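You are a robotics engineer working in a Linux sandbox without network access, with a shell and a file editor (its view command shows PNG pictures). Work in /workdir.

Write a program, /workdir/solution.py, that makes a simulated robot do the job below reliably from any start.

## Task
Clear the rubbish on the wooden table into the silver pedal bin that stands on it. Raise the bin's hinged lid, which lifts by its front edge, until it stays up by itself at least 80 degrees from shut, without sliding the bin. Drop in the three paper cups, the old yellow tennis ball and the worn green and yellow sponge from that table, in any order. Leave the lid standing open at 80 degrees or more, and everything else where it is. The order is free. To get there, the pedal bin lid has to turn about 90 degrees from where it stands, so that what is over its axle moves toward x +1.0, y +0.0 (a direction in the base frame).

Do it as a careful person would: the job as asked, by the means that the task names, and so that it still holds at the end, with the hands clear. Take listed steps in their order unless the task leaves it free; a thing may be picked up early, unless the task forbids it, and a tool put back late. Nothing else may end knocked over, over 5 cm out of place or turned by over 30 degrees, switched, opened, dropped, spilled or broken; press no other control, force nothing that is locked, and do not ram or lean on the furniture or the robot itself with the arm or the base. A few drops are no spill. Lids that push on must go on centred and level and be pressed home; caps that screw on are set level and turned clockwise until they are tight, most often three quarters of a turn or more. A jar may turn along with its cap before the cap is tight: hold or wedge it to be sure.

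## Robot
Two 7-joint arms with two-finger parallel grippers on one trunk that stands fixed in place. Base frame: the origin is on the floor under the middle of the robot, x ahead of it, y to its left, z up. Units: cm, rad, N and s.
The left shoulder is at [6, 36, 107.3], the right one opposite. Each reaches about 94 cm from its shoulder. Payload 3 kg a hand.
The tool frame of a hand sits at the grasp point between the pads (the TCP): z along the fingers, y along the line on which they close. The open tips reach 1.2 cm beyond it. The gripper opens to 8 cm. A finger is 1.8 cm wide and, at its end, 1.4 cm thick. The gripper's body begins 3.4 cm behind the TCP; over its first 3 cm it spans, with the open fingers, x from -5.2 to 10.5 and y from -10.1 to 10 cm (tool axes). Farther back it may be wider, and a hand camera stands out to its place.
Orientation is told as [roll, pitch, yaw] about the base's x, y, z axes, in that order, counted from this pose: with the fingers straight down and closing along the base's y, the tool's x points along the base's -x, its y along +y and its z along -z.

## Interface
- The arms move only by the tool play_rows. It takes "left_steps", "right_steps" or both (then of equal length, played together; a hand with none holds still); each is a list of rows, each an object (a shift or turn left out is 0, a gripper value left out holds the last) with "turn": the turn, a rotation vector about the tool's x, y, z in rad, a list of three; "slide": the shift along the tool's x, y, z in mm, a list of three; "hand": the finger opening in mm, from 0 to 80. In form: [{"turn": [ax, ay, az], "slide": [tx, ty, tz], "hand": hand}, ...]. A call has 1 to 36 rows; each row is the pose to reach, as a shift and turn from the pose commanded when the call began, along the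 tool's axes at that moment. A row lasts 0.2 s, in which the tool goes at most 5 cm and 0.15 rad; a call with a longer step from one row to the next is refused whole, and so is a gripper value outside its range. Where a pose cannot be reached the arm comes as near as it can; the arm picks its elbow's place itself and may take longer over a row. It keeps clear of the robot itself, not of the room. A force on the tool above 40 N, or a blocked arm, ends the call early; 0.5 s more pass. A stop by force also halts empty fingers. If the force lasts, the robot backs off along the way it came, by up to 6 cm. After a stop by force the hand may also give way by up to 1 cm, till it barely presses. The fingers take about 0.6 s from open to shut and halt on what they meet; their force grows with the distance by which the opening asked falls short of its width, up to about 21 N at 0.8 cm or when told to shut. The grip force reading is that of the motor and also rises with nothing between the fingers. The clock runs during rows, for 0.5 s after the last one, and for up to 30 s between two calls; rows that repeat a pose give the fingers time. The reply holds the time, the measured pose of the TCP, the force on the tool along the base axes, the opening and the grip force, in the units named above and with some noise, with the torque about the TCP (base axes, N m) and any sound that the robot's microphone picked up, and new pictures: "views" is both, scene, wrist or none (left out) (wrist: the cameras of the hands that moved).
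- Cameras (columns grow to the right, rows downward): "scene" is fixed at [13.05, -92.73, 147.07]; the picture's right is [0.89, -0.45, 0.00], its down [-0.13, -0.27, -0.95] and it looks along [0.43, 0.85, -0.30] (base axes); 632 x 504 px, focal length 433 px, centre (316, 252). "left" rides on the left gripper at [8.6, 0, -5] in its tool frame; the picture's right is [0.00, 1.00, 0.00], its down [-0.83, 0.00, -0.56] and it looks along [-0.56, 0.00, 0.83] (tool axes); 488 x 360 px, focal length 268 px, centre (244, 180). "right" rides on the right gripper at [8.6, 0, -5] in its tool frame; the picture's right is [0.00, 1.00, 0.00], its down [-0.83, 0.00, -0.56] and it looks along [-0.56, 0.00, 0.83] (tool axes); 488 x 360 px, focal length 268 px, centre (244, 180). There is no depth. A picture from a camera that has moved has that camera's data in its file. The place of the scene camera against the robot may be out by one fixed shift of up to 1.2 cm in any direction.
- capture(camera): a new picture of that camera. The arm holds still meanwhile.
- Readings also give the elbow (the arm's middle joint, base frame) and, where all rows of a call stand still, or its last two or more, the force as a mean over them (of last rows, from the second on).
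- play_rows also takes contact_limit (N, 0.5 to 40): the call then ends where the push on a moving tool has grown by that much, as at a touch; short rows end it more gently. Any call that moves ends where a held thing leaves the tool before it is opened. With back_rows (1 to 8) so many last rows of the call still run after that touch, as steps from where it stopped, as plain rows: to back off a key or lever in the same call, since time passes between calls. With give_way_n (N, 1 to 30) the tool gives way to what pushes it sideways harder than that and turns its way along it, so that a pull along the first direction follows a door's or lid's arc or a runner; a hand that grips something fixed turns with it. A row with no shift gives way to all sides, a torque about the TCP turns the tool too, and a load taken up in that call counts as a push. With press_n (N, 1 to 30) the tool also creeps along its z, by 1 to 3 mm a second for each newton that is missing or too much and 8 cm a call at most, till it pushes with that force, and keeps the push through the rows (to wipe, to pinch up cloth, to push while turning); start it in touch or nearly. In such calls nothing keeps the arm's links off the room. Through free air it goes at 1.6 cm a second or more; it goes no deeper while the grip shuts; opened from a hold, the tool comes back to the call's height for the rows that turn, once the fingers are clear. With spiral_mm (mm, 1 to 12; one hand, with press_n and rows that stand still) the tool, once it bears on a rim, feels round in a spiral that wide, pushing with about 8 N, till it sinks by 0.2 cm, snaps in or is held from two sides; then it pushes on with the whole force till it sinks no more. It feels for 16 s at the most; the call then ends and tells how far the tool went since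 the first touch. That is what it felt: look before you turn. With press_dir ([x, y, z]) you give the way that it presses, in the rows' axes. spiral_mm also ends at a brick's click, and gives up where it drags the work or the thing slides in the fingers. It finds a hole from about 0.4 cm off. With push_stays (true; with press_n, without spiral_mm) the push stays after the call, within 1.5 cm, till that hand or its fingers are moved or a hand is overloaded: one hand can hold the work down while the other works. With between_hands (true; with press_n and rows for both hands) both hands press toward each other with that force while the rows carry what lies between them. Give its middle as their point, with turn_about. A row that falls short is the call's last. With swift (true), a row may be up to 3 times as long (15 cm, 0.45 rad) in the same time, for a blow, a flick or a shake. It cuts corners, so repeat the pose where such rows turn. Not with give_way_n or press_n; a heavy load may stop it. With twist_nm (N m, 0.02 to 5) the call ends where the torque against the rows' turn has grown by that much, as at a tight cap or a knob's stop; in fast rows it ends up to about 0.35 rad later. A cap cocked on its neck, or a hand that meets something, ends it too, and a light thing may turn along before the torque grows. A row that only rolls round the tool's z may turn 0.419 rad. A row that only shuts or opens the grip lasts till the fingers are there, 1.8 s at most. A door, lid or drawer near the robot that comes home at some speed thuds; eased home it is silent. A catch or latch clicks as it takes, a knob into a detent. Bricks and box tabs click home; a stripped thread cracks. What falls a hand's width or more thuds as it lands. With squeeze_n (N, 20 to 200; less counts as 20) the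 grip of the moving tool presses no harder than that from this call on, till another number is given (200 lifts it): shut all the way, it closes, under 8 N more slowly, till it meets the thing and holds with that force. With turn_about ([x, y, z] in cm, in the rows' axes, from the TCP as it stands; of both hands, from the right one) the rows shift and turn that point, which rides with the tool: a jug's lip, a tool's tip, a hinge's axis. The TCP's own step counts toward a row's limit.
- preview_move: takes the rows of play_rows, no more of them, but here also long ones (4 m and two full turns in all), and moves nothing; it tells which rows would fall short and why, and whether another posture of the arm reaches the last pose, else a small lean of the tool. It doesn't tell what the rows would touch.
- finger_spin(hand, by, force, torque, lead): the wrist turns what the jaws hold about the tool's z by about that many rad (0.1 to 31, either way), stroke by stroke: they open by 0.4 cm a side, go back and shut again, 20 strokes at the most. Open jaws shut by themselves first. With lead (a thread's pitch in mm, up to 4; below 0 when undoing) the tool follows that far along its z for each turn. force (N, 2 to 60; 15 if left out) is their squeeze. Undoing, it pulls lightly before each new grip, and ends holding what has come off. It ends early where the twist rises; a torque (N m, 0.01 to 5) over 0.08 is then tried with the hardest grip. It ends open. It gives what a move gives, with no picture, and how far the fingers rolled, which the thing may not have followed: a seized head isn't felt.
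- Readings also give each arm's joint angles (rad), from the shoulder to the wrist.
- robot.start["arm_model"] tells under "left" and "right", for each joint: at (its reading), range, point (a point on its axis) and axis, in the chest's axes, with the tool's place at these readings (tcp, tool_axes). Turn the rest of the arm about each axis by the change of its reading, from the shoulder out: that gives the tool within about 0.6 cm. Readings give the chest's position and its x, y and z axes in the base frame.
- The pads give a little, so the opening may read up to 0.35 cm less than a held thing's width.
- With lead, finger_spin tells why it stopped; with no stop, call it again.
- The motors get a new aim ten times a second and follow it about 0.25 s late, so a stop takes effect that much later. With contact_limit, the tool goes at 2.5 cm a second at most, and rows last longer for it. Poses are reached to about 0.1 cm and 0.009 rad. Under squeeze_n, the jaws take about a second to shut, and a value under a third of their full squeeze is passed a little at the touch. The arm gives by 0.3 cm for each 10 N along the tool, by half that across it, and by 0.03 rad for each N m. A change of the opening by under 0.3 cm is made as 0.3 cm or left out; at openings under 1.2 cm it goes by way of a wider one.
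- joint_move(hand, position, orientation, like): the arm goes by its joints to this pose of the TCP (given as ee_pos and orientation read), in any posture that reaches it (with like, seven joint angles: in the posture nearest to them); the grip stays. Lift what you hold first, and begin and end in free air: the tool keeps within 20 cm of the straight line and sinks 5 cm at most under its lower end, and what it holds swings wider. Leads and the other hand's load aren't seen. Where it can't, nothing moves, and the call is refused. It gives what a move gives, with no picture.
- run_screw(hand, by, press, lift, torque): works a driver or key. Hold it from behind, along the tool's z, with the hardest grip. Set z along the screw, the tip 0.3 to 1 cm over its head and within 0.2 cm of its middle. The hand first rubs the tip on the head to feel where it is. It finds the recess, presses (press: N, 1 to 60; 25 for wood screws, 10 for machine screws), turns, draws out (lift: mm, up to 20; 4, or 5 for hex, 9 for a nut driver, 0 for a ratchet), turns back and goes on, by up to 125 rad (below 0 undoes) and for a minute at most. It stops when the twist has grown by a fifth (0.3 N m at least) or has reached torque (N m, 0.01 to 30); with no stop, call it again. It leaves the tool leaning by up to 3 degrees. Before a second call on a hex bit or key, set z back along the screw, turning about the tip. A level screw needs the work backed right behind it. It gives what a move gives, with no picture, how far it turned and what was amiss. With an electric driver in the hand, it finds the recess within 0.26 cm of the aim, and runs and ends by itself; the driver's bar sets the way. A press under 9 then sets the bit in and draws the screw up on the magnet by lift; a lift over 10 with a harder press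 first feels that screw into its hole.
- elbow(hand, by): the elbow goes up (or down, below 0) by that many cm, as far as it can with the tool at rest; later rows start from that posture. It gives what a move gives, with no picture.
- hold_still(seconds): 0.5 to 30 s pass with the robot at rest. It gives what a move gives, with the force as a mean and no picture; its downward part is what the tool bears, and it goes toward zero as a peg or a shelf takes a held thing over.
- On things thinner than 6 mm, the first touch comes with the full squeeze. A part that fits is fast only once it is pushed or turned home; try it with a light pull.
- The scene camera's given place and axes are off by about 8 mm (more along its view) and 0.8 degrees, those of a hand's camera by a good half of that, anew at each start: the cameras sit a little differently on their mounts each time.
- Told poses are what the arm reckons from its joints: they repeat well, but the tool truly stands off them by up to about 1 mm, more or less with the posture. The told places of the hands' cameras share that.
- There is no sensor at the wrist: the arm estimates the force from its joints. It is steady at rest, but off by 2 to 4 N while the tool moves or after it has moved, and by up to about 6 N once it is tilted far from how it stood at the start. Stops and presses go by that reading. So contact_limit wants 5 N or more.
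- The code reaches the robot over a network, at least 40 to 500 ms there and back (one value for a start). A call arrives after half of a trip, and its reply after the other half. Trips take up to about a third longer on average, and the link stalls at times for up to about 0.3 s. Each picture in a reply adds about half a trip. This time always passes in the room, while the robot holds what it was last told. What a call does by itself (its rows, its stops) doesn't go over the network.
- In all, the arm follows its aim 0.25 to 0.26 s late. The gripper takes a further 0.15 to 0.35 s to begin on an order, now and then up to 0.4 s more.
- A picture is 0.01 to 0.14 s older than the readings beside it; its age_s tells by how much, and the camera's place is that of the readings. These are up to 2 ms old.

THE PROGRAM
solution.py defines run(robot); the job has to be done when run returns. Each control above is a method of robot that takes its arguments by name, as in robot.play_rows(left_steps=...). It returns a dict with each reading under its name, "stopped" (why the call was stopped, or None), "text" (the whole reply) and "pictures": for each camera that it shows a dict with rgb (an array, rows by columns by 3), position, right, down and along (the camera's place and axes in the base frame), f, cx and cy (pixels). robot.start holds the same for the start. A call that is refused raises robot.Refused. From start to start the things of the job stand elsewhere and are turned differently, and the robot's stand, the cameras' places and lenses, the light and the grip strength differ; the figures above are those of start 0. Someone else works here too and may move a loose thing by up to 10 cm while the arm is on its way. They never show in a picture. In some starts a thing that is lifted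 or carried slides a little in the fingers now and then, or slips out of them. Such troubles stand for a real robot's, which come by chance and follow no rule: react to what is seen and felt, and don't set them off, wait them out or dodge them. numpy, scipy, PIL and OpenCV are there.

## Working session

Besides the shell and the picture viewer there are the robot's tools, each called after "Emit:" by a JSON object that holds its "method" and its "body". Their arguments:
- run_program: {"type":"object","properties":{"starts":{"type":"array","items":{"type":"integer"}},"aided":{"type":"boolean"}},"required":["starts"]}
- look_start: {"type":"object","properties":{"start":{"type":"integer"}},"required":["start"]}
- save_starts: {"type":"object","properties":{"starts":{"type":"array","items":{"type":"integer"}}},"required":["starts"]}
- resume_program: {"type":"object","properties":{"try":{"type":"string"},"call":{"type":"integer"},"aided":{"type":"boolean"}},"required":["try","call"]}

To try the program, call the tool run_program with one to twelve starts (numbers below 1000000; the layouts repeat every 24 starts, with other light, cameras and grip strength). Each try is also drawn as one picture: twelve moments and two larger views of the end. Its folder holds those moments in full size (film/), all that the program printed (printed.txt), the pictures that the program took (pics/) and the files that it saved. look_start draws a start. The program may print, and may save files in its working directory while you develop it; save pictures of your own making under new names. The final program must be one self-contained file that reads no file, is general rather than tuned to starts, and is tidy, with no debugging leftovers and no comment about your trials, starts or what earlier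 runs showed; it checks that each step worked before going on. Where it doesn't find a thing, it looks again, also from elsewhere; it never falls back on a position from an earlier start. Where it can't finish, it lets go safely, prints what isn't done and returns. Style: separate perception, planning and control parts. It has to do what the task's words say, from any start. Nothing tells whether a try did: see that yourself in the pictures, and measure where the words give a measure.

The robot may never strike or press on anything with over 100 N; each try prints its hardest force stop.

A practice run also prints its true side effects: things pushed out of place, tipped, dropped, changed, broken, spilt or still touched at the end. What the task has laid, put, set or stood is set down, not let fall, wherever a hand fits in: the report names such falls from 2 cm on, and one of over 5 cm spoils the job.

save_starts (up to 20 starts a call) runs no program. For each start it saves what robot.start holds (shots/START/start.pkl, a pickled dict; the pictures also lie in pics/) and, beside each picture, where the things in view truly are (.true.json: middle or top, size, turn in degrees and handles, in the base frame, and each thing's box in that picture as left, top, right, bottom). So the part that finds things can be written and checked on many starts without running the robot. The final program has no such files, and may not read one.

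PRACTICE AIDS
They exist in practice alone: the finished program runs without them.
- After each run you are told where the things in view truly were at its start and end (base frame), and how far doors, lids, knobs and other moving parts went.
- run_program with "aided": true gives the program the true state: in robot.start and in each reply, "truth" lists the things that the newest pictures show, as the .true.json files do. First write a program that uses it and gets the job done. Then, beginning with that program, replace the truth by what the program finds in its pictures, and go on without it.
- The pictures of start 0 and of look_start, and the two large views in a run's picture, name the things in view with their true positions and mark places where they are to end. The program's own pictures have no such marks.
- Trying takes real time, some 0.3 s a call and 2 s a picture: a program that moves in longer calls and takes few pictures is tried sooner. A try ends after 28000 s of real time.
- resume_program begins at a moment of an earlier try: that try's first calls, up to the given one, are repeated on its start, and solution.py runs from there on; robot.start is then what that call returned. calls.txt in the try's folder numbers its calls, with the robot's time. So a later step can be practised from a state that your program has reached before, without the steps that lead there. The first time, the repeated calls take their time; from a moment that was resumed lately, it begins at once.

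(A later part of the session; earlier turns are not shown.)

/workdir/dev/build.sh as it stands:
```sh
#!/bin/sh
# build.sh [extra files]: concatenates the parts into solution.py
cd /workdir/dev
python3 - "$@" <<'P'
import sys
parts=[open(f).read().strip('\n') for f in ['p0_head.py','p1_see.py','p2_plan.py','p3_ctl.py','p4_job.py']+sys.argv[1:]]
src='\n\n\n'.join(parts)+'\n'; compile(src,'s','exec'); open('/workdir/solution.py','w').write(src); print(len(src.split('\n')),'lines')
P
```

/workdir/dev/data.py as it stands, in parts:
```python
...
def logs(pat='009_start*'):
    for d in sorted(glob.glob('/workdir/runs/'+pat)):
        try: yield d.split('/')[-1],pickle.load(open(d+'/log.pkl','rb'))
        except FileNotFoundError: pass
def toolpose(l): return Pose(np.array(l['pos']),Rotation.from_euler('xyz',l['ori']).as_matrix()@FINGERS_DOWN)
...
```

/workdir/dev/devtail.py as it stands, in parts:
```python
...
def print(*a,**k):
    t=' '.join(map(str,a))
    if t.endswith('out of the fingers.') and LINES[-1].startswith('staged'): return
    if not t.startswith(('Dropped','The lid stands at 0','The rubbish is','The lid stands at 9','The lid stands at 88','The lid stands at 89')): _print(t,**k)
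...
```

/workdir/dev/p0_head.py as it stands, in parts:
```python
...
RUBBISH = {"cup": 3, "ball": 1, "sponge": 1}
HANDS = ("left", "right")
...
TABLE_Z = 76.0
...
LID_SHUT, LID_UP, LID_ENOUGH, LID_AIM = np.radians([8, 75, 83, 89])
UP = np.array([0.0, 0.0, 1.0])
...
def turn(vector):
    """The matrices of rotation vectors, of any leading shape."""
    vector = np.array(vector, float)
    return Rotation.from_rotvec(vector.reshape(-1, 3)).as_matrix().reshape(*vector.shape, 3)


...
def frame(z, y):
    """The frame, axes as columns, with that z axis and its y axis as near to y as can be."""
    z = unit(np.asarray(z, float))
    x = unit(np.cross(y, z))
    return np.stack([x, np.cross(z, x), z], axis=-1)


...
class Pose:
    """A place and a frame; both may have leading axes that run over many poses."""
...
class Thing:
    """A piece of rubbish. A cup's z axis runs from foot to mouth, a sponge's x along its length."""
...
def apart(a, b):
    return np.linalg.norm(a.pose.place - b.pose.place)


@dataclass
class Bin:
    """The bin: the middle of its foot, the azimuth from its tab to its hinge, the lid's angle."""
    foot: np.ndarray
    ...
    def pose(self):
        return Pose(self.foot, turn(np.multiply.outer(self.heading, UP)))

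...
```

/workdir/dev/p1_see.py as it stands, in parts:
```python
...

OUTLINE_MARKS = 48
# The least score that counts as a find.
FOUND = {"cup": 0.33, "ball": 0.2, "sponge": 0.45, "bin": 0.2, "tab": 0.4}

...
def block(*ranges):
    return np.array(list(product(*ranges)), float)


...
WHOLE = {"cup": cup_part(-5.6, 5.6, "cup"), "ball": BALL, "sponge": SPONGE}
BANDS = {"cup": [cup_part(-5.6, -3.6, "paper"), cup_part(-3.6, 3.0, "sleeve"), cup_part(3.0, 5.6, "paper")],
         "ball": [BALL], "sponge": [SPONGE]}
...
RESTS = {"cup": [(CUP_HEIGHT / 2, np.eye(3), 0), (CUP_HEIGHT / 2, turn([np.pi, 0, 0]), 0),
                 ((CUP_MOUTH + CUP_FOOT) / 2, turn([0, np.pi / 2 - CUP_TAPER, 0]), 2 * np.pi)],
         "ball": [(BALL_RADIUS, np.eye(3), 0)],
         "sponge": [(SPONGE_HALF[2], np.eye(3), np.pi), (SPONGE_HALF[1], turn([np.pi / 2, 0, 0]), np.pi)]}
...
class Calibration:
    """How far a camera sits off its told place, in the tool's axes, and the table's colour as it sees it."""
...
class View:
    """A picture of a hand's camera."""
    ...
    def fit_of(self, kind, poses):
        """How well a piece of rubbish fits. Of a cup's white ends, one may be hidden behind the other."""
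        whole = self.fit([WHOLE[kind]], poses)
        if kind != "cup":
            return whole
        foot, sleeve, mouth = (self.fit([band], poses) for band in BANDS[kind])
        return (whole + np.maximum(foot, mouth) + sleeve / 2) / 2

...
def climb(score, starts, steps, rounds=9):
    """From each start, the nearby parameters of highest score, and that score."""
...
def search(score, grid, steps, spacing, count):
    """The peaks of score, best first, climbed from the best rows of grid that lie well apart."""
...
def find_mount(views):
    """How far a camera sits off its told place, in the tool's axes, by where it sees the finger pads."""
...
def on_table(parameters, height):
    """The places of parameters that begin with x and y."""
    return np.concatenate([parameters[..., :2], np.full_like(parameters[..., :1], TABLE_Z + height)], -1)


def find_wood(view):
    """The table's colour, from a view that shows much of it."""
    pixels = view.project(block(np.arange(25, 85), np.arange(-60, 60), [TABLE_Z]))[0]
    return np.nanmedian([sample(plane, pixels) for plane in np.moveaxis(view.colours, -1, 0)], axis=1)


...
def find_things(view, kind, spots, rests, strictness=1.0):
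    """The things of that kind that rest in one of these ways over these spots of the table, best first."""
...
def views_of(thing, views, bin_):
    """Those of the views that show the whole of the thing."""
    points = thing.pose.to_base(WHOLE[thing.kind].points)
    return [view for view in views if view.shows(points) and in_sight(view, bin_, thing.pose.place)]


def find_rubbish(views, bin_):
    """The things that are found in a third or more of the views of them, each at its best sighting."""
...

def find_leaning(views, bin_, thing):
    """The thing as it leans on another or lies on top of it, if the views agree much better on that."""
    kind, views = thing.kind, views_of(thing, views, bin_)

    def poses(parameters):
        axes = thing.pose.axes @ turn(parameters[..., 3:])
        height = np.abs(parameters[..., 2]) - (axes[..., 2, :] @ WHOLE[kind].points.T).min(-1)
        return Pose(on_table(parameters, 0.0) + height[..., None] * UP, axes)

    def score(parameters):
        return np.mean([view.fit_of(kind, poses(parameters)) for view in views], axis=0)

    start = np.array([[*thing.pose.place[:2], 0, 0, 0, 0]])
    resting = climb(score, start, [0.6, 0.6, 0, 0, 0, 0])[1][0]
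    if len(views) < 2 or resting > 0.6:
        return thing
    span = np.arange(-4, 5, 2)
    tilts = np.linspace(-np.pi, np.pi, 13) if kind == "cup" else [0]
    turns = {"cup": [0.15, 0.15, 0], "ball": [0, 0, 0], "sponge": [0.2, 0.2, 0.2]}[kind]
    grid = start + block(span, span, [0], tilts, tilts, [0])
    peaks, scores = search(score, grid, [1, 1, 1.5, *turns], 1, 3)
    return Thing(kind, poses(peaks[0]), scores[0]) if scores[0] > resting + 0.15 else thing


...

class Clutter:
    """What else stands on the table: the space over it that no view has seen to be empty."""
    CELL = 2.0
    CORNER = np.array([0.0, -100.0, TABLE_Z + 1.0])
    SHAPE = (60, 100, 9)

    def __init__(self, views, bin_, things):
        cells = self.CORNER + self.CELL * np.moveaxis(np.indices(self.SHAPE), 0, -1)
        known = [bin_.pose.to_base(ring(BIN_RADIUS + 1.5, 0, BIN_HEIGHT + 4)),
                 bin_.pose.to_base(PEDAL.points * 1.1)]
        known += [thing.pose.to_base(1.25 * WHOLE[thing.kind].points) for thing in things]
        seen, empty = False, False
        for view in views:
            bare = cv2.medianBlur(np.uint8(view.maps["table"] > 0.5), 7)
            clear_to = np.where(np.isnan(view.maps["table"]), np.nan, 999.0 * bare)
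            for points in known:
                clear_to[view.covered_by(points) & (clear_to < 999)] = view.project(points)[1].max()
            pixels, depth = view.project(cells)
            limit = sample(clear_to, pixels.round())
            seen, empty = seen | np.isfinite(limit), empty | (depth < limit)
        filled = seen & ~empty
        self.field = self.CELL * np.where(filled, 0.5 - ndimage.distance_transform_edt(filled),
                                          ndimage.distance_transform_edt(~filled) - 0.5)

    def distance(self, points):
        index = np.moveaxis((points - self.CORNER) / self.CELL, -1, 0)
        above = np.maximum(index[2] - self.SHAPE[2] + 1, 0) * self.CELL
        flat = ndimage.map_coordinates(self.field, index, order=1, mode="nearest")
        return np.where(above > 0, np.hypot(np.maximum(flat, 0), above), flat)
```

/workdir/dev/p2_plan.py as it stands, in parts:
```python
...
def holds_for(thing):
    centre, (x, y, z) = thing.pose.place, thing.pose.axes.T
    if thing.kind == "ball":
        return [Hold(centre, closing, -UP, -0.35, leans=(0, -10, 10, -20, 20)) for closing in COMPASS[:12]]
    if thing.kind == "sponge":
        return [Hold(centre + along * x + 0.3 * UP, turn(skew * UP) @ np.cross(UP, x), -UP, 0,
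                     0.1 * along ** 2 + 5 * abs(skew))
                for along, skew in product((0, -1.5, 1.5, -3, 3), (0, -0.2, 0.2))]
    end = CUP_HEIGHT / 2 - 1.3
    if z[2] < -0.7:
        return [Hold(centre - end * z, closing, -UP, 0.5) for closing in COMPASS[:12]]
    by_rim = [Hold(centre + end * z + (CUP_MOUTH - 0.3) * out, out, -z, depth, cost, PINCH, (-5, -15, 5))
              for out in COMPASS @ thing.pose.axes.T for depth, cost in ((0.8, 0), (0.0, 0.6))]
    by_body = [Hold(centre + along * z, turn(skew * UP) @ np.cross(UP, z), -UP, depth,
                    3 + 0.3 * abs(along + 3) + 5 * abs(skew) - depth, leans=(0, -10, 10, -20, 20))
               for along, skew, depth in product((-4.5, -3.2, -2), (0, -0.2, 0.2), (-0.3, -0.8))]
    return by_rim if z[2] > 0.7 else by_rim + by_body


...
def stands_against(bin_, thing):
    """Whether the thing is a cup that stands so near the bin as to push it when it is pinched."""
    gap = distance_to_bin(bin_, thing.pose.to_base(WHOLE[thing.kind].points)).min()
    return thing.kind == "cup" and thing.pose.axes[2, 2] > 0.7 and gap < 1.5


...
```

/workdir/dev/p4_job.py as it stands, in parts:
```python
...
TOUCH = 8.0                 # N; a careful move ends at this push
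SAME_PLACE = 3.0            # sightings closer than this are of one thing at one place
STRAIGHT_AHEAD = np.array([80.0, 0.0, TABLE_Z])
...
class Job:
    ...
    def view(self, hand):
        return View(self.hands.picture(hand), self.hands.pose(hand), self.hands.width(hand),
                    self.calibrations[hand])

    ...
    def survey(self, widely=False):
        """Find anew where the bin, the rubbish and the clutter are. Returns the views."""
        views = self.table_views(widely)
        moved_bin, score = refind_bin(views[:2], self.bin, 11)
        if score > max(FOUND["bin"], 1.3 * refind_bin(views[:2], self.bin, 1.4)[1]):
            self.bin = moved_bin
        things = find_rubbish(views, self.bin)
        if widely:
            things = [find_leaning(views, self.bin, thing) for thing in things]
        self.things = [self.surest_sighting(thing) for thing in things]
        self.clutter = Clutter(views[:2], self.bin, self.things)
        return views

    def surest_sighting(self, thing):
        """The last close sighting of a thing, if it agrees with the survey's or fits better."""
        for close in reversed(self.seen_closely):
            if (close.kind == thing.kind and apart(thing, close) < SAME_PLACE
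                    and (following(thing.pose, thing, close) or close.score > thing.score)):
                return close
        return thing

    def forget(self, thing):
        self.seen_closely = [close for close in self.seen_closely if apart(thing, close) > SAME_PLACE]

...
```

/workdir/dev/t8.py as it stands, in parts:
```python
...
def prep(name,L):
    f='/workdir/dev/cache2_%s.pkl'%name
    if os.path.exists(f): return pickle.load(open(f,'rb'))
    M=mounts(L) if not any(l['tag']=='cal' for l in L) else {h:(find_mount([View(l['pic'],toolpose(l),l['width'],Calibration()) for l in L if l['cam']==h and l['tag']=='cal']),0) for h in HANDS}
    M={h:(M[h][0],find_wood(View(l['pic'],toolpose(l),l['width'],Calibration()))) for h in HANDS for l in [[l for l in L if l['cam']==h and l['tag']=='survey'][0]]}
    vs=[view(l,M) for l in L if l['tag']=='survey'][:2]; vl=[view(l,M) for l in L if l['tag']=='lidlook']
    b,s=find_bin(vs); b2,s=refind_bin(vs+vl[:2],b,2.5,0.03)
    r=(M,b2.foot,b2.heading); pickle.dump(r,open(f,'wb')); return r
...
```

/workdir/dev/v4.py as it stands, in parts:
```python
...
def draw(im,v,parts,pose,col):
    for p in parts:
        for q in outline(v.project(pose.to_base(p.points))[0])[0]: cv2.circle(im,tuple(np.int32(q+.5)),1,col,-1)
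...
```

```bash
cd /workdir/dev; cat > g9.py <<'E'
from t8 import *
import time
d=lambda t:t and '%s %s %s %.2f'%(t.kind,t.pose.place.round(1),t.pose.axes[:,2].round(2),t.score)
def free(views,thing):
    kind=thing.kind
    def poses(parameters):
        axes = thing.pose.axes @ turn(parameters[..., 3:])
        height = np.abs(parameters[..., 2]) - (axes[..., 2, :] @ WHOLE[kind].points.T).min(-1)
        return Pose(on_table(parameters, 0.0) + height[..., None] * UP, axes)
    def score(parameters):
        return np.mean([view.fit_of(kind, poses(parameters)) for view in views], axis=0)
    start = np.array([[*thing.pose.place[:2], 0, 0, 0, 0]])
    resting = climb(score, start, [0.6, 0.6, 0, 0, 0, 0])[1][0]
    span = np.arange(-2, 2.1, 1)
    tilts = np.linspace(-0.8, 0.8, 9) if kind != "ball" else [0]
    turns = {"cup": [0.12, 0.12, 0], "ball": [0, 0, 0], "sponge": [0.12, 0.12, 0.12]}[kind]
    grid = start + block(span, span, [0], tilts, tilts, [0])
    peaks, scores = search(score, grid, [.6, .6, .6, *turns], 1, 3)
    return Thing(kind, poses(peaks[0]), scores[0]),resting
out=[]
for pat in sys.argv[2:]:
  for name,L in logs(pat):
    M,foot,hd=prep(name,L)
    for l in [l for l in L if l['tag']=='look']:
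        v=view(l,M); tp=toolpose(l); z=tp.axes[:,2]; aim=tp.place+z*(tp.place[2]-81)/-z[2]
        span=np.arange(-8,8.1,1.); spots=block(span,span,[0])+[*aim[:2],0]
        c=[t for k in RUBBISH for t in find_things(v,k,spots,RESTS[k],.7)]
        if not c: continue
        s=min(c,key=lambda t:np.linalg.norm(t.pose.place-aim))
        if s.score>.8: out.append((name,l['n'],s.kind,s.score,None,None)); continue
        t,r=free([v],s)
        out.append((name,l['n'],s.kind,s.score,r,t.score))
        if t.score-r>.1: print(name,l['n'],d(s),'rest %.2f'%r,'->',d(t),flush=True)
pickle.dump(out,open(sys.argv[1],'wb'))
E
(OMP_NUM_THREADS=1 timeout 560 python3 g9.py a.pkl '055_*' '054_*' > a.txt 2>&1 &  OMP_NUM_THREADS=1 timeout 560 python3 g9.py b.pkl '039_*' '037_start20*' '035_start20*' '030_start18*' > b.txt 2>&1; wait); cat a.txt; echo; cat b.txt
```

```text
055_start834 45 cup [47.7 41.9 81.6] [0. 0. 1.] 0.79 rest 0.88 -> cup [47.9 42.2 82. ] [-0.04 -0.06  1.  ] 0.98
055_start834 86 cup [68.8 -7.  81.6] [0. 0. 1.] 0.67 rest 0.77 -> cup [68.8 -6.9 82.1] [ 0.02 -0.09  1.  ] 0.92
055_start836 121 cup [ 61.1 -59.2  79.7] [-0.41 -0.9   0.13] 0.51 rest 0.72 -> cup [ 61.1 -58.1  81.7] [-0.38 -0.77  0.51] 0.94
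055_start836 189 cup [ 61.3 -59.7  79.7] [-0.38 -0.92  0.13] 0.39 rest 0.63 -> cup [ 61.1 -58.2  81.9] [-0.38 -0.72  0.59] 0.94
055_start836 191 cup [ 60.8 -60.1  79.7] [-0.48 -0.87  0.13] 0.33 rest 0.57 -> cup [ 61.3 -58.6  81.6] [-0.39 -0.74  0.55] 0.80
055_start836 215 cup [ 61.1 -59.2  79.7] [-0.43 -0.9   0.13] 0.50 rest 0.71 -> cup [ 61.1 -58.2  81.9] [-0.4  -0.74  0.55] 0.92
055_start836 239 cup [ 61.7 -59.6  79.7] [-0.26 -0.96  0.13] 0.40 rest 0.64 -> cup [ 61.1 -58.1  81.9] [-0.33 -0.76  0.56] 0.86
055_start836 263 cup [ 61.2 -59.4  79.7] [-0.4  -0.91  0.13] 0.50 rest 0.71 -> cup [ 61.2 -58.1  81.8] [-0.36 -0.77  0.52] 0.96
055_start836 287 cup [ 61.2 -59.6  79.7] [-0.38 -0.92  0.13] 0.43 rest 0.66 -> cup [ 61.1 -58.1  81.9] [-0.38 -0.73  0.57] 0.96
055_start836 311 cup [ 61.5 -59.5  79.7] [-0.3  -0.95  0.13] 0.44 rest 0.66 -> cup [ 61.1 -58.3  81.7] [-0.37 -0.75  0.55] 0.85
055_start860 68 cup [ 45.3 -45.   81.6] [0. 0. 1.] 0.58 rest 0.72 -> cup [ 45.3 -45.1  81.9] [ 0.01 -0.06  1.  ] 0.85
055_start862 69 cup [ 57.5 -25.1  81.6] [0. 0. 1.] 0.74 rest 0.84 -> cup [ 57.4 -25.2  82.1] [-0.02 -0.04  1.  ] 0.94
054_start812 68 cup [ 45.2 -44.6  81.6] [0. 0. 1.] 0.67 rest 0.79 -> cup [ 45.2 -44.6  81.8] [ 0.01 -0.08  1.  ] 0.90
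054_start813 114 cup [ 68.6 -30.6  81.6] [0. 0. 1.] 0.54 rest 0.58 -> cup [ 68.6 -29.9  83.2] [-0.01  0.01  1.  ] 0.70
054_start820 68 cup [52.3 35.5 81.6] [0. 0. 1.] 0.70 rest 0.83 -> cup [52.5 35.6 81.9] [-0.09 -0.06  0.99] 0.93
054_start821 67 cup [ 56.7 -30.5  81.6] [0. 0. 1.] 0.73 rest 0.82 -> cup [ 56.7 -30.5  82. ] [-0.06 -0.01  1.  ] 0.96
054_start823 130 cup [ 76.1 -28.3  81.6] [0. 0. 1.] 0.77 rest 0.87 -> cup [ 76.2 -28.6  82. ] [-0.02  0.06  1.  ] 0.98

039_start217 118 cup [72.9 37.1 81.6] [0. 0. 1.] 0.76 rest 0.82 -> cup [73.  37.1 82.1] [-0.03 -0.01  1.  ] 0.93
037_start204 116 cup [ 60.2 -24.1  81.6] [0. 0. 1.] 0.60 rest 0.70 -> cup [ 60.2 -24.   82. ] [-0.06 -0.05  1.  ] 0.81
037_start204 149 cup [ 57.4 -23.8  81.6] [0. 0. 1.] 0.58 rest 0.69 -> cup [ 57.4 -23.9  82. ] [-0.08 -0.04  1.  ] 0.81
037_start204 228 cup [ 72.2 -22.7  81.6] [0. 0. 1.] 0.75 rest 0.83 -> cup [ 72.5 -22.6  82.2] [-0.07 -0.01  1.  ] 0.96
037_start206 229 cup [ 89.1 -28.1  81.6] [0. 0. 1.] 0.76 rest 0.79 -> cup [ 89.  -28.2  82.2] [ 0.01 -0.03  1.  ] 0.93
037_start206 231 cup [ 89.2 -28.2  81.6] [0. 0. 1.] 0.77 rest 0.79 -> cup [ 89.2 -28.3  82.1] [-0.01 -0.01  1.  ] 0.90
037_start207 64 cup [ 58.2 -29.7  81.6] [0. 0. 1.] 0.49 rest 0.64 -> cup [ 58.  -29.1  83.5] [ 0.1  -0.09  0.99] 0.82
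035_start200 220 cup [ 75.  -22.1  81.6] [0. 0. 1.] 0.78 rest 0.83 -> cup [ 75.2 -22.1  82.3] [-0.07 -0.01  1.  ] 1.00
035_start208 115 cup [ 61.6 -35.9  81.6] [0. 0. 1.] 0.52 rest 0.59 -> cup [ 61.5 -35.1  82.6] [-0.01  0.01  1.  ] 0.71
030_start182 253 sponge [54.5  4.8 79.2] [0.57 0.82 0.  ] 0.63 rest 0.65 -> sponge [54.3  4.2 81.6] [ 0.69  0.72 -0.09] 0.76
030_start184 158 cup [ 61.6 -35.5  81.6] [0. 0. 1.] 0.45 rest 0.55 -> cup [ 61.5 -34.9  82.6] [-0.    0.01  1.  ] 0.67
030_start187 108 cup [38.3 -6.1 79.7] [0.97 0.19 0.13] 0.47 rest 0.56 -> cup [38.1 -6.9 82.3] [0.95 0.11 0.3 ] 0.75
030_start187 110 cup [38.5 -6.6 79.7] [0.99 0.03 0.13] 0.45 rest 0.56 -> cup [38.4 -7.1 82.5] [0.92 0.11 0.37] 0.70
```

```bash
cd /workdir/dev; for f in p1_see p2_plan p4_job; do cp $f.py ${f%%_*}_v8.py; done; python3 - <<'E'
s=open('p1_see.py').read()
a=s.index('def find_leaning'); b=s.index('class Clutter')
s=s[:a]+'''def find_leaning(views, thing, reach, swing):
    """The thing as it leans on another or lies on top of it, if the views agree much better on that.

    The search goes that far from the thing's place and swings a cup's axis by that much.
    """
    kind = thing.kind

    def poses(parameters):
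        axes = thing.pose.axes @ turn(parameters[..., 3:])
        height = np.abs(parameters[..., 2]) - (axes[..., 2, :] @ WHOLE[kind].points.T).min(-1)
        return Pose(on_table(parameters, 0.0) + height[..., None] * UP, axes)

    def score(parameters):
        return np.mean([view.fit_of(kind, poses(parameters)) for view in views], axis=0)

    start = np.array([[*thing.pose.place[:2], 0, 0, 0, 0]])
    resting = climb(score, start, [0.6, 0.6, 0, 0, 0, 0])[1][0]
    span = np.linspace(-reach, reach, 5)
    tilts = np.linspace(-swing, swing, 13) if kind == "cup" else [0]
    turns = {"cup": [0.15, 0.15, 0], "ball": [0, 0, 0], "sponge": [0.2, 0.2, 0.2]}[kind]
    grid = start + block(span, span, [0], tilts, tilts, [0])
    peaks, scores = search(score, grid, [reach / 4, reach / 4, 0.375 * reach, *turns], 1, 3)
    return Thing(kind, poses(peaks[0]), scores[0]) if scores[0] > resting + 0.15 else thing


def cross_check(views, bin_, thing):
    """The thing as it is, or as it leans if the views of it disagree on that."""
    views = views_of(thing, views, bin_)
    if len(views) < 2 or np.mean([view.fit_of(thing.kind, thing.pose) for view in views]) > 0.6:
        return thing
    return find_leaning(views, thing, 4.0, np.pi)


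def find_again(view, thing):
    """The thing as a close view shows it near its last place, resting as it did or otherwise; or None.

    Right where the thing is expected, a poorer fit will do.
    """
    span = np.arange(-NEARBY, NEARBY + 0.1, 1.0)
    spots = block(span, span, [0]) + [*thing.pose.place[:2], 0]
    rests = RESTS[thing.kind] + [(thing.pose.place[2] - TABLE_Z, thing.pose.axes, 0)]
    sightings = [seen for seen in find_things(view, thing.kind, spots, rests, strictness=0.7)
                 if seen.score > FOUND[thing.kind] or apart(seen, thing) < 1.5]
    seen = min(sightings, key=lambda seen: apart(seen, thing), default=None)
    if seen and seen.kind == "cup" and not is_standing_cup(seen) and seen.score < 0.7:
        return find_leaning([view], seen, 2.0, 0.9)
    return seen


'''+s[b:]
s=s.replace('''OUTLINE_MARKS = 48
''','''OUTLINE_MARKS = 48
NEARBY = 6.0                # sightings of one kind that are closer than this are of one thing
''')
open('p1_see.py','w').write(s)
s=open('p0_head.py').read()
s=s.replace('''    return np.linalg.norm(a.pose.place - b.pose.place)
''','''    return np.linalg.norm(a.pose.place - b.pose.place)


def is_standing_cup(thing):
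    return thing.kind == "cup" and thing.pose.axes[2, 2] > 0.7
''')
open('p0_head.py','w').write(s)
s=open('p2_plan.py').read()
s=s.replace('''    return thing.kind == "cup" and thing.pose.axes[2, 2] > 0.7 and gap < 1.5''','''    return is_standing_cup(thing) and gap < 1.5''')
s=s.replace('''    return by_rim if z[2] > 0.7 else by_rim + by_body''','''    return by_rim if is_standing_cup(thing) else by_rim + by_body''')
open('p2_plan.py','w').write(s)
s=open('p4_job.py').read()
s=s.replace("find_leaning(views, self.bin, thing)","cross_check(views, self.bin, thing)")
s=s.replace("apart(thing, close) < SAME_PLACE\n","apart(thing, close) < NEARBY\n")
s=s.replace("if apart(thing, close) > SAME_PLACE]","if apart(thing, close) > NEARBY]")
s=s.replace("SAME_PLACE = 3.0            # sightings closer than this are of one thing at one place","SAME_PLACE = 3.0            # failed picks closer than this count as at one place")
open('p4_job.py','w').write(s)
E
cat > g8.py <<'E'
from t8 import *
name,L=next(logs(sys.argv[1])); M,foot,hd=prep(name,L); b=Bin(foot,hd,LID_AIM)
d=lambda t:t and '%s %s %s %.2f'%(t.kind,t.pose.place.round(1),t.pose.axes[:,2].round(2),t.score)
vs=[view(l,M) for l in L if 101<=l['n']<=115]
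th=[cross_check(vs,b,t) for t in find_rubbish(vs,b)]
c=min([t for t in th if t.kind=='cup'],key=lambda t:t.pose.place[1]); print(d(c))
for l in [l for l in L if l['tag']=='look' and l['n'] in (121,189,191,215,239,263,287,311)]:
    v=view(l,M); s=find_again(v,c); print(l['n'],d(s),'|',d(find_again(v,s0)) if l['n']>121 else '')
    if l['n']==121: s0=s
E
python3 g8.py 055_start836; ./build.sh devtail.py
```

```text
cup [ 62.1 -55.7  79.7] [-0.18 -0.98  0.13] 0.43
121 cup [ 61.1 -58.1  81.7] [-0.38 -0.77  0.51] 0.94 | 
189 cup [ 61.1 -58.2  81.9] [-0.38 -0.72  0.59] 0.94 | cup [ 61.2 -58.1  81.7] [-0.38 -0.77  0.51] 0.77
191 cup [ 61.3 -58.5  81.6] [-0.38 -0.73  0.57] 0.82 | cup [ 61.2 -58.6  81.7] [-0.38 -0.77  0.51] 0.56
215 cup [ 61.1 -58.2  81.9] [-0.39 -0.74  0.55] 0.92 | cup [ 61.1 -58.1  81.7] [-0.38 -0.77  0.51] 0.81
239 cup [ 61.1 -58.1  81.9] [-0.33 -0.76  0.56] 0.86 | cup [ 61.1 -58.1  81.7] [-0.38 -0.77  0.51] 0.70
263 cup [ 61.2 -58.1  81.8] [-0.36 -0.77  0.52] 0.96 | cup [ 61.1 -58.1  81.7] [-0.38 -0.77  0.51] 0.84
287 cup [ 61.1 -58.1  81.9] [-0.38 -0.73  0.57] 0.96 | cup [ 61.1 -58.1  81.7] [-0.38 -0.77  0.51] 0.80
311 cup [ 61.1 -58.1  81.7] [-0.35 -0.78  0.52] 0.86 | cup [ 61.2 -58.1  81.7] [-0.38 -0.77  0.51] 0.68
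1497 lines
```

```bash
cd /workdir/dev; python3 - <<'E'
s=open('p1_see.py').read()
s=s.replace('''def find_leaning(views, thing, reach, swing):
    """The thing as it leans on another or lies on top of it, if the views agree much better on that.

    The search goes that far from the thing's place and swings a cup's axis by that much.
    """
''','''def find_leaning(views, thing, good_fit, reach, swing):
    """The thing as it leans on another or lies on top of it, if the views agree much better on that.

    Where the fit is not good as it is, the search goes by reach from the thing's place and swings
    a cup's axis by swing.
    """
''')
s=s.replace('''    resting = climb(score, start, [0.6, 0.6, 0, 0, 0, 0])[1][0]
''','''    resting = climb(score, start, [0.6, 0.6, 0, 0, 0, 0])[1][0]
    if resting > good_fit:
        return thing
''')
s=s.replace('''    """The thing as it is, or as it leans if the views of it disagree on that."""
    views = views_of(thing, views, bin_)
    if len(views) < 2 or np.mean([view.fit_of(thing.kind, thing.pose) for view in views]) > 0.6:
        return thing
    return find_leaning(views, thing, 4.0, np.pi)
''','''    """The thing as it is, or as it leans where several views of it show that."""
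    views = views_of(thing, views, bin_)
    return find_leaning(views, thing, good_fit=0.6, reach=4.0, swing=np.pi) if len(views) > 1 else thing
''')
s=s.replace(''' and not is_standing_cup(seen) and seen.score < 0.7:
        return find_leaning([view], seen, 2.0, 0.9)''',''' and not is_standing_cup(seen):
        return find_leaning([view], seen, good_fit=0.8, reach=2.0, swing=0.9)''')
open('p1_see.py','w').write(s)
E
python3 g8.py 055_start836; ./build.sh devtail.py; sed -n 95,103p /workdir/runs/055_start836/calls.txt
```

```text
cup [ 62.1 -55.7  79.7] [-0.18 -0.98  0.13] 0.43
121 cup [ 61.1 -58.1  81.7] [-0.38 -0.77  0.51] 0.94 | 
189 cup [ 61.1 -58.2  81.9] [-0.38 -0.72  0.59] 0.94 | cup [ 61.2 -58.1  81.7] [-0.38 -0.77  0.51] 0.77
191 cup [ 61.3 -58.5  81.6] [-0.38 -0.73  0.57] 0.82 | cup [ 61.2 -58.6  81.7] [-0.38 -0.77  0.51] 0.56
215 cup [ 61.1 -58.2  81.9] [-0.39 -0.74  0.55] 0.92 | cup [ 61.1 -58.1  81.7] [-0.38 -0.77  0.51] 0.81
239 cup [ 61.1 -58.1  81.9] [-0.33 -0.76  0.56] 0.86 | cup [ 61.1 -58.1  81.7] [-0.38 -0.77  0.51] 0.70
263 cup [ 61.2 -58.1  81.8] [-0.36 -0.77  0.52] 0.96 | cup [ 61.1 -58.1  81.7] [-0.38 -0.77  0.51] 0.84
287 cup [ 61.1 -58.1  81.9] [-0.38 -0.73  0.57] 0.96 | cup [ 61.1 -58.1  81.7] [-0.38 -0.77  0.51] 0.80
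311 cup [ 61.1 -58.1  81.7] [-0.35 -0.78  0.52] 0.86 | cup [ 61.2 -58.1  81.7] [-0.38 -0.77  0.51] 0.68
1498 lines
95 226.9 s play_rows
96 227.8 s play_rows
97 228.8 s play_rows
98 229.5 s play_rows
99 233.9 s play_rows
100 235.2 s joint_move
101 235.3 s capture
102 235.4 s capture
103 237.2 s play_rows
```

Emit:
{"method": "resume_program", "body": {"try": "055_start836", "call": 100, "aided": true}}

```text
start 836: the program ran to its end; ended at 798 s after 216 calls; force stops 0; side effects: none; picture: runs/056_start836/film.png
truly, at the start (base frame, cm): pedal bin lid middle [59.9, -25.0, 112.3], turned to -0.0 degrees (shut 0.0, open 94.0); paper cup middle [45.3, -44.9, 81.6], turned 72.0 degrees; pedal bin middle [60.0, -25.0, 93.2], turned -90.0 degrees; paper cup middle [69.4, 3.6, 81.6], turned -13.0 degrees; paper cup middle [64.5, -53.5, 81.6], turned 92.0 degrees; tennis ball middle [85.8, -3.3, 79.3], turned -149.0 degrees; sponge middle [36.1, 9.4, 77.6]
truly, at the end (base frame, cm): pedal bin lid middle [73.6, -25.0, 123.5], turned to 88.4 degrees (shut 0.0, open 94.0); paper cup middle [62.9, -20.1, 86.7], turned 121.0 degrees; pedal bin middle [60.0, -25.0, 93.2], turned -90.0 degrees
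truly, parts that move: pedal bin lid turns from 0 (shut) to 94 (open) degrees: -0 at the start, -0 to 88.4 on the way, 88.4 at the end; pedal turns from 0 (shut) to 6 (open) degrees: -0 at the start, -0 to -0 on the way, -0 at the end; table box left latch turns from 0 (shut) to 150 (open) degrees: 148 at the start, 148 to 150 on the way, 150 at the end; table box carry handle turns from 0 (shut) to 92 (open) degrees: -0 at the start, -0 to -0 on the way, -0 at the end; table box right latch turns from 0 (shut) to 150 (open) degrees: 148 at the start, 148 to 148 on the way, 148 at the end
Setback: the cup is not where it was seen before.
Setback: the cup is not where it was seen before.
Setback: the cup is not where it was seen before.
   cup [ 61.2 -57.5] up0.5 s0.74/0.48 d0.8 right c23.3 n145 tilt28 o8.0
   [146 play_rows] stopped in row 2 (right hand): the held thing left the tool; the commanded pose is now the  ['cup [ 61.2 -57.5] up0.5 s0.74/0.48 d0.8 right c23.3 n145 tilt28 o8.0']
Setback: the cup slipped out of the fingers.
   cup [ 60.1 -60.5] up0.1 s0.72/0.48 d0.4 right c8.8 n177 tilt23 o8.0
   [178 play_rows] stopped in row 2 (right hand): the held thing left the tool; the commanded pose is now the  ['cup [ 60.1 -60.5] up0.1 s0.72/0.48 d0.4 right c8.8 n177 tilt23 o8.0']
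Not done: a cup is no longer on the table but was not seen to go into the bin; a sponge is no longer on the table but was not seen to go into the bin.
```

```bash
cd /workdir/dev; cat ../runs/056_start836/lines.txt; grep -n capture -B1 ../runs/056_start836/rd.txt | awk '$0!~/--/' | grep -v "R \[ 31" | grep capture | cut -c1-150 | tail -32; cat > g10.py <<'E'
from t8 import *
name,L=next(logs(sys.argv[1])); M={h:(find_mount([View(l['pic'],toolpose(l),l['width'],Calibration()) for l in L if l['cam']==h and l['tag']=='cal']),) for h in HANDS}
M={h:(M[h][0],find_wood(View(l['pic'],toolpose(l),l['width'],Calibration()))) for h in HANDS for l in [[l for l in L if l['cam']==h and l['tag']=='cal'][1]]}; print(M)
d=lambda t:t and '%s %s %s %.2f'%(t.kind,t.pose.place.round(1),t.pose.axes[:,2].round(2),t.score)
z=np.array([-0.38,-0.73,0.57]); s0=Thing('cup',Pose(np.array([61.1,-58.2,81.9]),frame(z,[1,0,0])))
T=[]
for l in [l for l in L if l['tag']=='look' and l['pos'][1]<-40]:
    v=view(l,M); s=find_again(v,s0); print(l['n'],l['pos'],d(s),[t['centre'] for t in l['truth'] or [] if 'cup' in t['name']])
    im=l['pic']['rgb'].copy()
    if s: draw(im,v,BANDS['cup'],s.pose,(255,0,0))
    T.append(cv2.putText(im,str(l['n']),(5,20),0,.7,(255,0,0),2))
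grid(T[:9],3)
E
python3 g10.py 056_start836
```

```text
FIND [ 59.7 -24.6] 1.5 s0.28 n4
POST dq0.10 gap4.0/3.7 sh0.99 sw-0.0
cup [69.3  3.8] up1.0 s0.81/0.84 d0.3 right c0.5 n51 tilt5 o4.5
POST dq0.19 gap3.8/4.5 sh0.63 sw0.5
ball [85.9 -3.4] up1.0 s0.62/0.86 d1.2 left c3.1 n73 tilt41 o8.0
POST dq0.02 gap11.9/11.4 sh0.52 sw0.7
cup [ 61.2 -57.5] up0.5 s0.74/0.48 d0.8 right c23.3 n145 tilt28 o8.0
POST dq0.16 gap3.2/3.8 sh0.80 sw0.7
cup [ 60.1 -60.5] up0.1 s0.72/0.48 d0.4 right c8.8 n177 tilt23 o8.0
26:26 capture t281.3  L [ 31.   36.  142.3] w8.00 f0.2 R [ 57.9 -51.9  91.5] w8.00 f0.1 
39:39 capture t305.9  L [ 30.9  36.1 142.2] w8.00 f0.1 R [ 39.  -28.  138.3] w8.00 f0.1 
41:41 capture t309.0  L [ 31.   36.  142.2] w8.00 f0.1 R [ 36.  -41.  142.3] w8.00 f0.2 
43:43 capture t313.1  L [ 30.9  36.  142.2] w8.00 f0.0 R [ 51.  -51.  137.3] w8.00 f0.1 
48:48 capture t358.6  L [ 30.9  36.  142.2] w8.00 f0.0 R [67.   1.4 98.1] w4.48 f0.1 
50:50 capture t363.0  L [ 30.9  36.  142.2] w8.00 f0.1 R [66.8  1.3 91.6] w4.48 f0.1 
93:93 capture t478.2  L [ 31.   36.  142.3] w8.00 f0.2 R [ 51.6 -62.7  94.5] w4.48 f0.1 
107:107 capture t503.8  L [ 31.   36.  142.2] w8.00 f0.0 R [ 38.9 -28.  138.3] w8.00 f0.1 
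109:109 capture t506.9  L [ 31.   36.  142.2] w8.00 f0.0 R [ 36.1 -41.  142.3] w8.00 f0.0 
111:111 capture t510.9  L [ 31.   36.  142.2] w8.00 f0.0 R [ 51.1 -50.9 137.3] w8.00 f0.1 
117:117 capture t553.0  L [ 31.   36.  142.2] w8.00 f0.0 R [ 57.1 -52.6  91.6] w8.00 f0.2 
132:132 capture t578.8  L [ 31.   36.  142.3] w8.00 f0.1 R [ 39.  -28.  138.2] w8.00 f0.0 
134:134 capture t581.9  L [ 31.   36.  142.3] w8.00 f0.2 R [ 36.  -41.1 142.3] w8.00 f0.2 
136:136 capture t586.2  L [ 31.   36.  142.3] w8.00 f0.0 R [ 51.  -50.9 137.5] w8.00 f0.0 
142:142 capture t621.4  L [ 31.   36.  142.3] w8.00 f0.1 R [ 58.1 -51.3  92.7] w8.00 f0.1 
144:144 capture t626.4  L [ 31.   36.  142.3] w8.00 f0.2 R [ 59.9 -53.1  87. ] w8.00 f0.0 
164:164 capture t660.0  L [ 31.   36.  142.3] w8.00 f0.0 R [ 39.  -28.  138.4] w8.00 f0.1 
166:166 capture t663.1  L [ 31.1  36.  142.3] w8.00 f0.0 R [ 36.  -41.  142.3] w8.00 f0.0 
168:168 capture t667.2  L [ 31.1  36.  142.3] w8.00 f0.1 R [ 51.1 -51.  137.2] w8.00 f0.0 
174:174 capture t698.5  L [ 31.   36.  142.3] w8.00 f0.1 R [ 57.9 -52.   91.4] w8.00 f0.0 
176:176 capture t704.1  L [ 31.   36.  142.3] w8.00 f0.0 R [ 59.  -53.8  85.5] w8.00 f0.0 
205:205 capture t758.9  L [ 31.   36.  142.3] w8.00 f0.0 R [ 39.  -28.  138.3] w8.00 f0.1 
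207:207 capture t762.0  L [ 31.   36.  142.3] w8.00 f0.0 R [ 36.1 -41.  142.3] w8.00 f0.1 
209:209 capture t766.1  L [ 31.   36.  142.3] w8.00 f0.0 R [ 51.  -51.1 137.4] w8.00 f0.1 
{'left': (array([-0.01, -0.29,  0.22]), array([ 0.15, -0.3 ,  4.68], dtype=float32)), 'right': (array([-0.4 ,  0.27,  0.47]), array([ 0.16, -0.28,  4.7 ], dtype=float32))}
26 [57.9, -51.86, 91.47] cup [ 60.9 -58.2  81.9] [-0.38 -0.73  0.57] 0.63 [[62.4, -20.3, 87.0], [69.4, 3.6, 81.6], [61.2, -58.6, 81.9]]
93 [51.64, -62.72, 94.48] cup [ 62.1 -57.   79.7] [ 0.03 -0.99  0.13] 0.62 [[62.8, -20.2, 86.8], [57.7, -29.7, 87.0], [61.2, -58.6, 81.9]]
117 [57.12, -52.6, 91.6] cup [ 61.  -58.3  81.9] [-0.38 -0.73  0.57] 0.56 [[62.8, -20.2, 86.8], [57.7, -29.7, 87.0], [61.2, -58.6, 81.9]]
142 [58.06, -51.33, 92.7] cup [ 61.3 -58.2  81.9] [-0.38 -0.73  0.57] 0.53 [[62.8, -20.2, 86.8], [57.7, -29.7, 87.0], [61.2, -58.6, 81.9]]
144 [59.87, -53.07, 87.04] cup [ 61.2 -58.2  81.9] [-0.38 -0.73  0.57] 0.51 [[62.8, -20.2, 86.8], [57.7, -29.7, 87.0], [61.2, -58.6, 81.9]]
174 [57.92, -51.98, 91.42] cup [ 60.2 -60.4  79.7] [-0.06 -0.99  0.13] 0.60 [[62.8, -20.2, 86.8], [57.7, -29.7, 87.0], [60.3, -60.2, 79.7]]
176 [58.96, -53.83, 85.51] cup [ 60.1 -60.5  79.7] [-0.12 -0.98  0.13] 0.48 [[62.8, -20.2, 86.8], [57.7, -29.7, 87.0], [60.3, -60.2, 79.7]]
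```

View /workdir/dev/s.png

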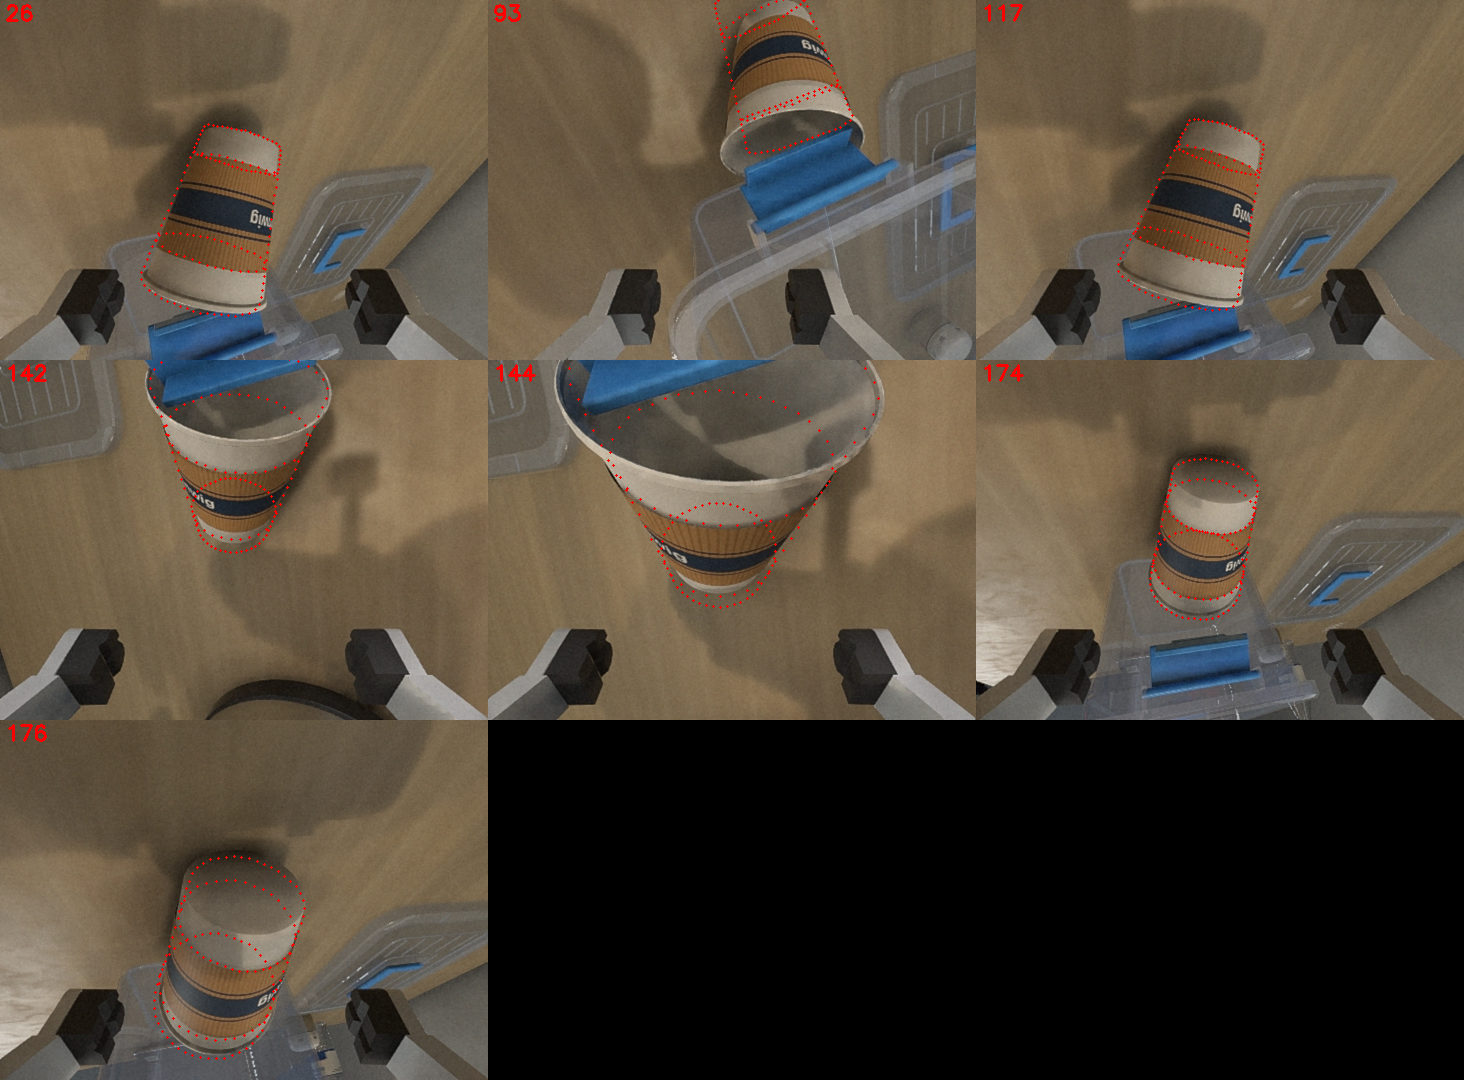

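```bash
cd /workdir/runs; sed -n '143,153p;175,186p' 056_start836/rd.txt | cut -d' ' -f1-4,9- | cut -c1-140; echo; cat 055_start839/printed.txt; sed -n '66,84p' 055_start839/rd.txt
```

```text
143 play_rows t626.4   36.  142.3] w8.00 f0.2 R [ 59.9 -53.1  87. ] w8.00 f0.0 
144 capture t626.4   36.  142.3] w8.00 f0.2 R [ 59.9 -53.1  87. ] w8.00 f0.0 
145 play_rows t631.7   36.  142.3] w8.00 f0.1 R [ 61.5 -55.6  81.2] w8.00 f0.1 
146 play_rows t633.0 64.76  36.  142.3] w8.00 f0.0 R [ 61.5 -55.5  81.3] w5.85 f13.7 
147 play_rows t633.9 64.76  36.  142.3] w8.00 f0.0 R [ 61.5 -55.5  81.3] w6.48 f1.5 
148 play_rows t634.7   36.  142.3] w8.00 f0.1 R [ 60.1 -54.2  81.7] w6.48 f1.1 
149 play_rows t636.6   36.  142.3] w8.00 f0.0 R [ 60.1 -54.   94.4] w6.44 f0.1 thud
150 play_rows t637.6   36.  142.3] w8.00 f0.1 R [ 60.1 -54.1  94.4] w6.44 f0.0 
151 play_rows t640.5   36.  142.3] w8.00 f0.1 R [ 60.5 -55.8 124.5] w6.44 f0.0 
152 play_rows t644.5 80.0  36.  142.3] w8.00 f0.0 R [ 31.2 -36.  142.4] w8.00 f0.1 
153 joint_move t646.3   36.  142.3] w8.00 f0.1 R [ 31.  -36.1 142.3] w8.00 f0.1 
175 play_rows t704.1   36.  142.3] w8.00 f0.0 R [ 59.  -53.8  85.5] w8.00 f0.0 
176 capture t704.1   36.  142.3] w8.00 f0.0 R [ 59.  -53.8  85.5] w8.00 f0.0 
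177 play_rows t709.4   36.  142.3] w8.00 f0.0 R [ 60.5 -56.   79.4] w8.00 f0.1 
178 play_rows t710.9 57.70  36.  142.3] w8.00 f0.0 R [ 60.5 -56.   79.4] w5.30 f19.2 
179 play_rows t711.9 57.70  36.  142.3] w8.00 f0.1 R [ 60.5 -56.   79.4] w5.83 f2.6 
180 play_rows t712.8  36.  142.3] w8.00 f0.1 R [ 59.1 -54.6  79.8] w5.83 f2.7 
181 play_rows t714.7  36.  142.3] w8.00 f0.2 R [ 59.1 -54.5  92.4] w5.81 f2.2 
182 play_rows t717.5  36.  142.3] w8.00 f0.1 R [ 60.4 -56.2 124.5] w5.83 f2.1 
183 play_rows t720.7   36.  142.3] w8.00 f0.0 R [ 47.1 -22.8 121.9] w5.83 f2.1 
184 play_rows t722.5   36.  142.3] w8.00 f0.0 R [ 55.9 -20.9 114.2] w5.83 f2.2 
185 play_rows t723.2   36.  142.3] w8.00 f0.1 R [ 55.9 -20.9 114.2] w5.83 f2.8 
186 play_rows t724.6 80.0  36.  142.3] w8.00 f0.1 R [ 55.9 -20.9 114.2] w8.00 f0.0 thud

   [76 play_rows] stopped in row 2 (left hand): the force on the tool changed by as much as was asked; the c  ['cup [ 52.1 -26.2] up1.0 s0.51/0.65 d0.4 left c0.6 n71 tilt11 o4.5']
Setback: the left hand did not get its load where it was sent.
66 play_rows t154.3  L [ 45.9 -19.5 107.2] w4.49 f0.1 R [ 31.  -36.  142.3] w8.00 f0.0 
67 play_rows t159.3  L [ 49.8 -23.7  97.8] w4.49 f0.0 R [ 31.  -36.  142.3] w8.00 f0.2 
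68 capture t159.3  L [ 49.8 -23.7  97.8] w4.49 f0.0 R [ 31.  -36.  142.3] w8.00 f0.2 
69 play_rows t163.6  L [ 48.8 -24.2  91.6] w4.49 f0.0 R [ 31.  -36.  142.3] w8.00 f0.1 
70 capture t163.6  L [ 48.8 -24.2  91.6] w4.49 f0.0 R [ 31.  -36.  142.3] w8.00 f0.1 
71 play_rows t167.8  L [ 48.  -25.3  85. ] w4.49 f0.1 R [ 31.  -36.  142.3] w8.00 f0.1 
72 play_rows t169.4 0.0 L [ 48.1 -25.4  85.8] w0.49 f35.0 R [ 31.  -36.  142.3] w8.00 f0.1 
73 play_rows t171.4  L [ 48.1 -25.2  97.4] w0.53 f0.2 R [ 31.  -36.  142.3] w8.00 f0.1 
74 play_rows t172.4  L [ 48.  -25.3  97.4] w0.44 f34.8 R [ 31.  -36.  142.3] w8.00 f0.1 
75 play_rows t178.2  L [ 48.  -25.3  89.1] w0.44 f34.4 R [ 31.  -36.  142.3] w8.00 f0.0 
76 play_rows t180.2  L [ 48.  -25.3  86.4] w0.44 f34.9 R [ 31.  -36.  142.3] w8.00 f0.0 
77 play_rows t181.6 45.0 L [ 48.  -25.3  86.4] w4.45 f0.1 R [ 31.  -36.  142.3] w8.00 f0.1 
78 play_rows t185.2  L [ 38.9 -11.7 124.4] w4.45 f0.1 R [ 31.  -36.  142.3] w8.00 f0.2 
79 play_rows t190.1 80.0 L [ 30.9  35.9 142.4] w8.00 f0.0 R [ 31.  -36.  142.3] w8.00 f0.0 
80 joint_move t191.6  L [ 31.1  36.  142.3] w8.00 f0.1 R [ 31.  -36.  142.3] w8.00 f0.1 
81 capture t191.6  L [ 31.1  36.  142.3] w8.00 f0.1 R [ 31.  -36.  142.3] w8.00 f0.1 
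82 capture t191.6  L [ 31.1  36.  142.3] w8.00 f0.1 R [ 31.  -36.  142.3] w8.00 f0.1 
83 play_rows t193.7  L [ 38.9  28.  138.4] w8.00 f0.0 R [ 31.  -36.  142.3] w8.00 f0.0 
84 capture t193.7  L [ 38.9  28.  138.4] w8.00 f0.0 R [ 31.  -36.  142.3] w8.00 f0.0 
```

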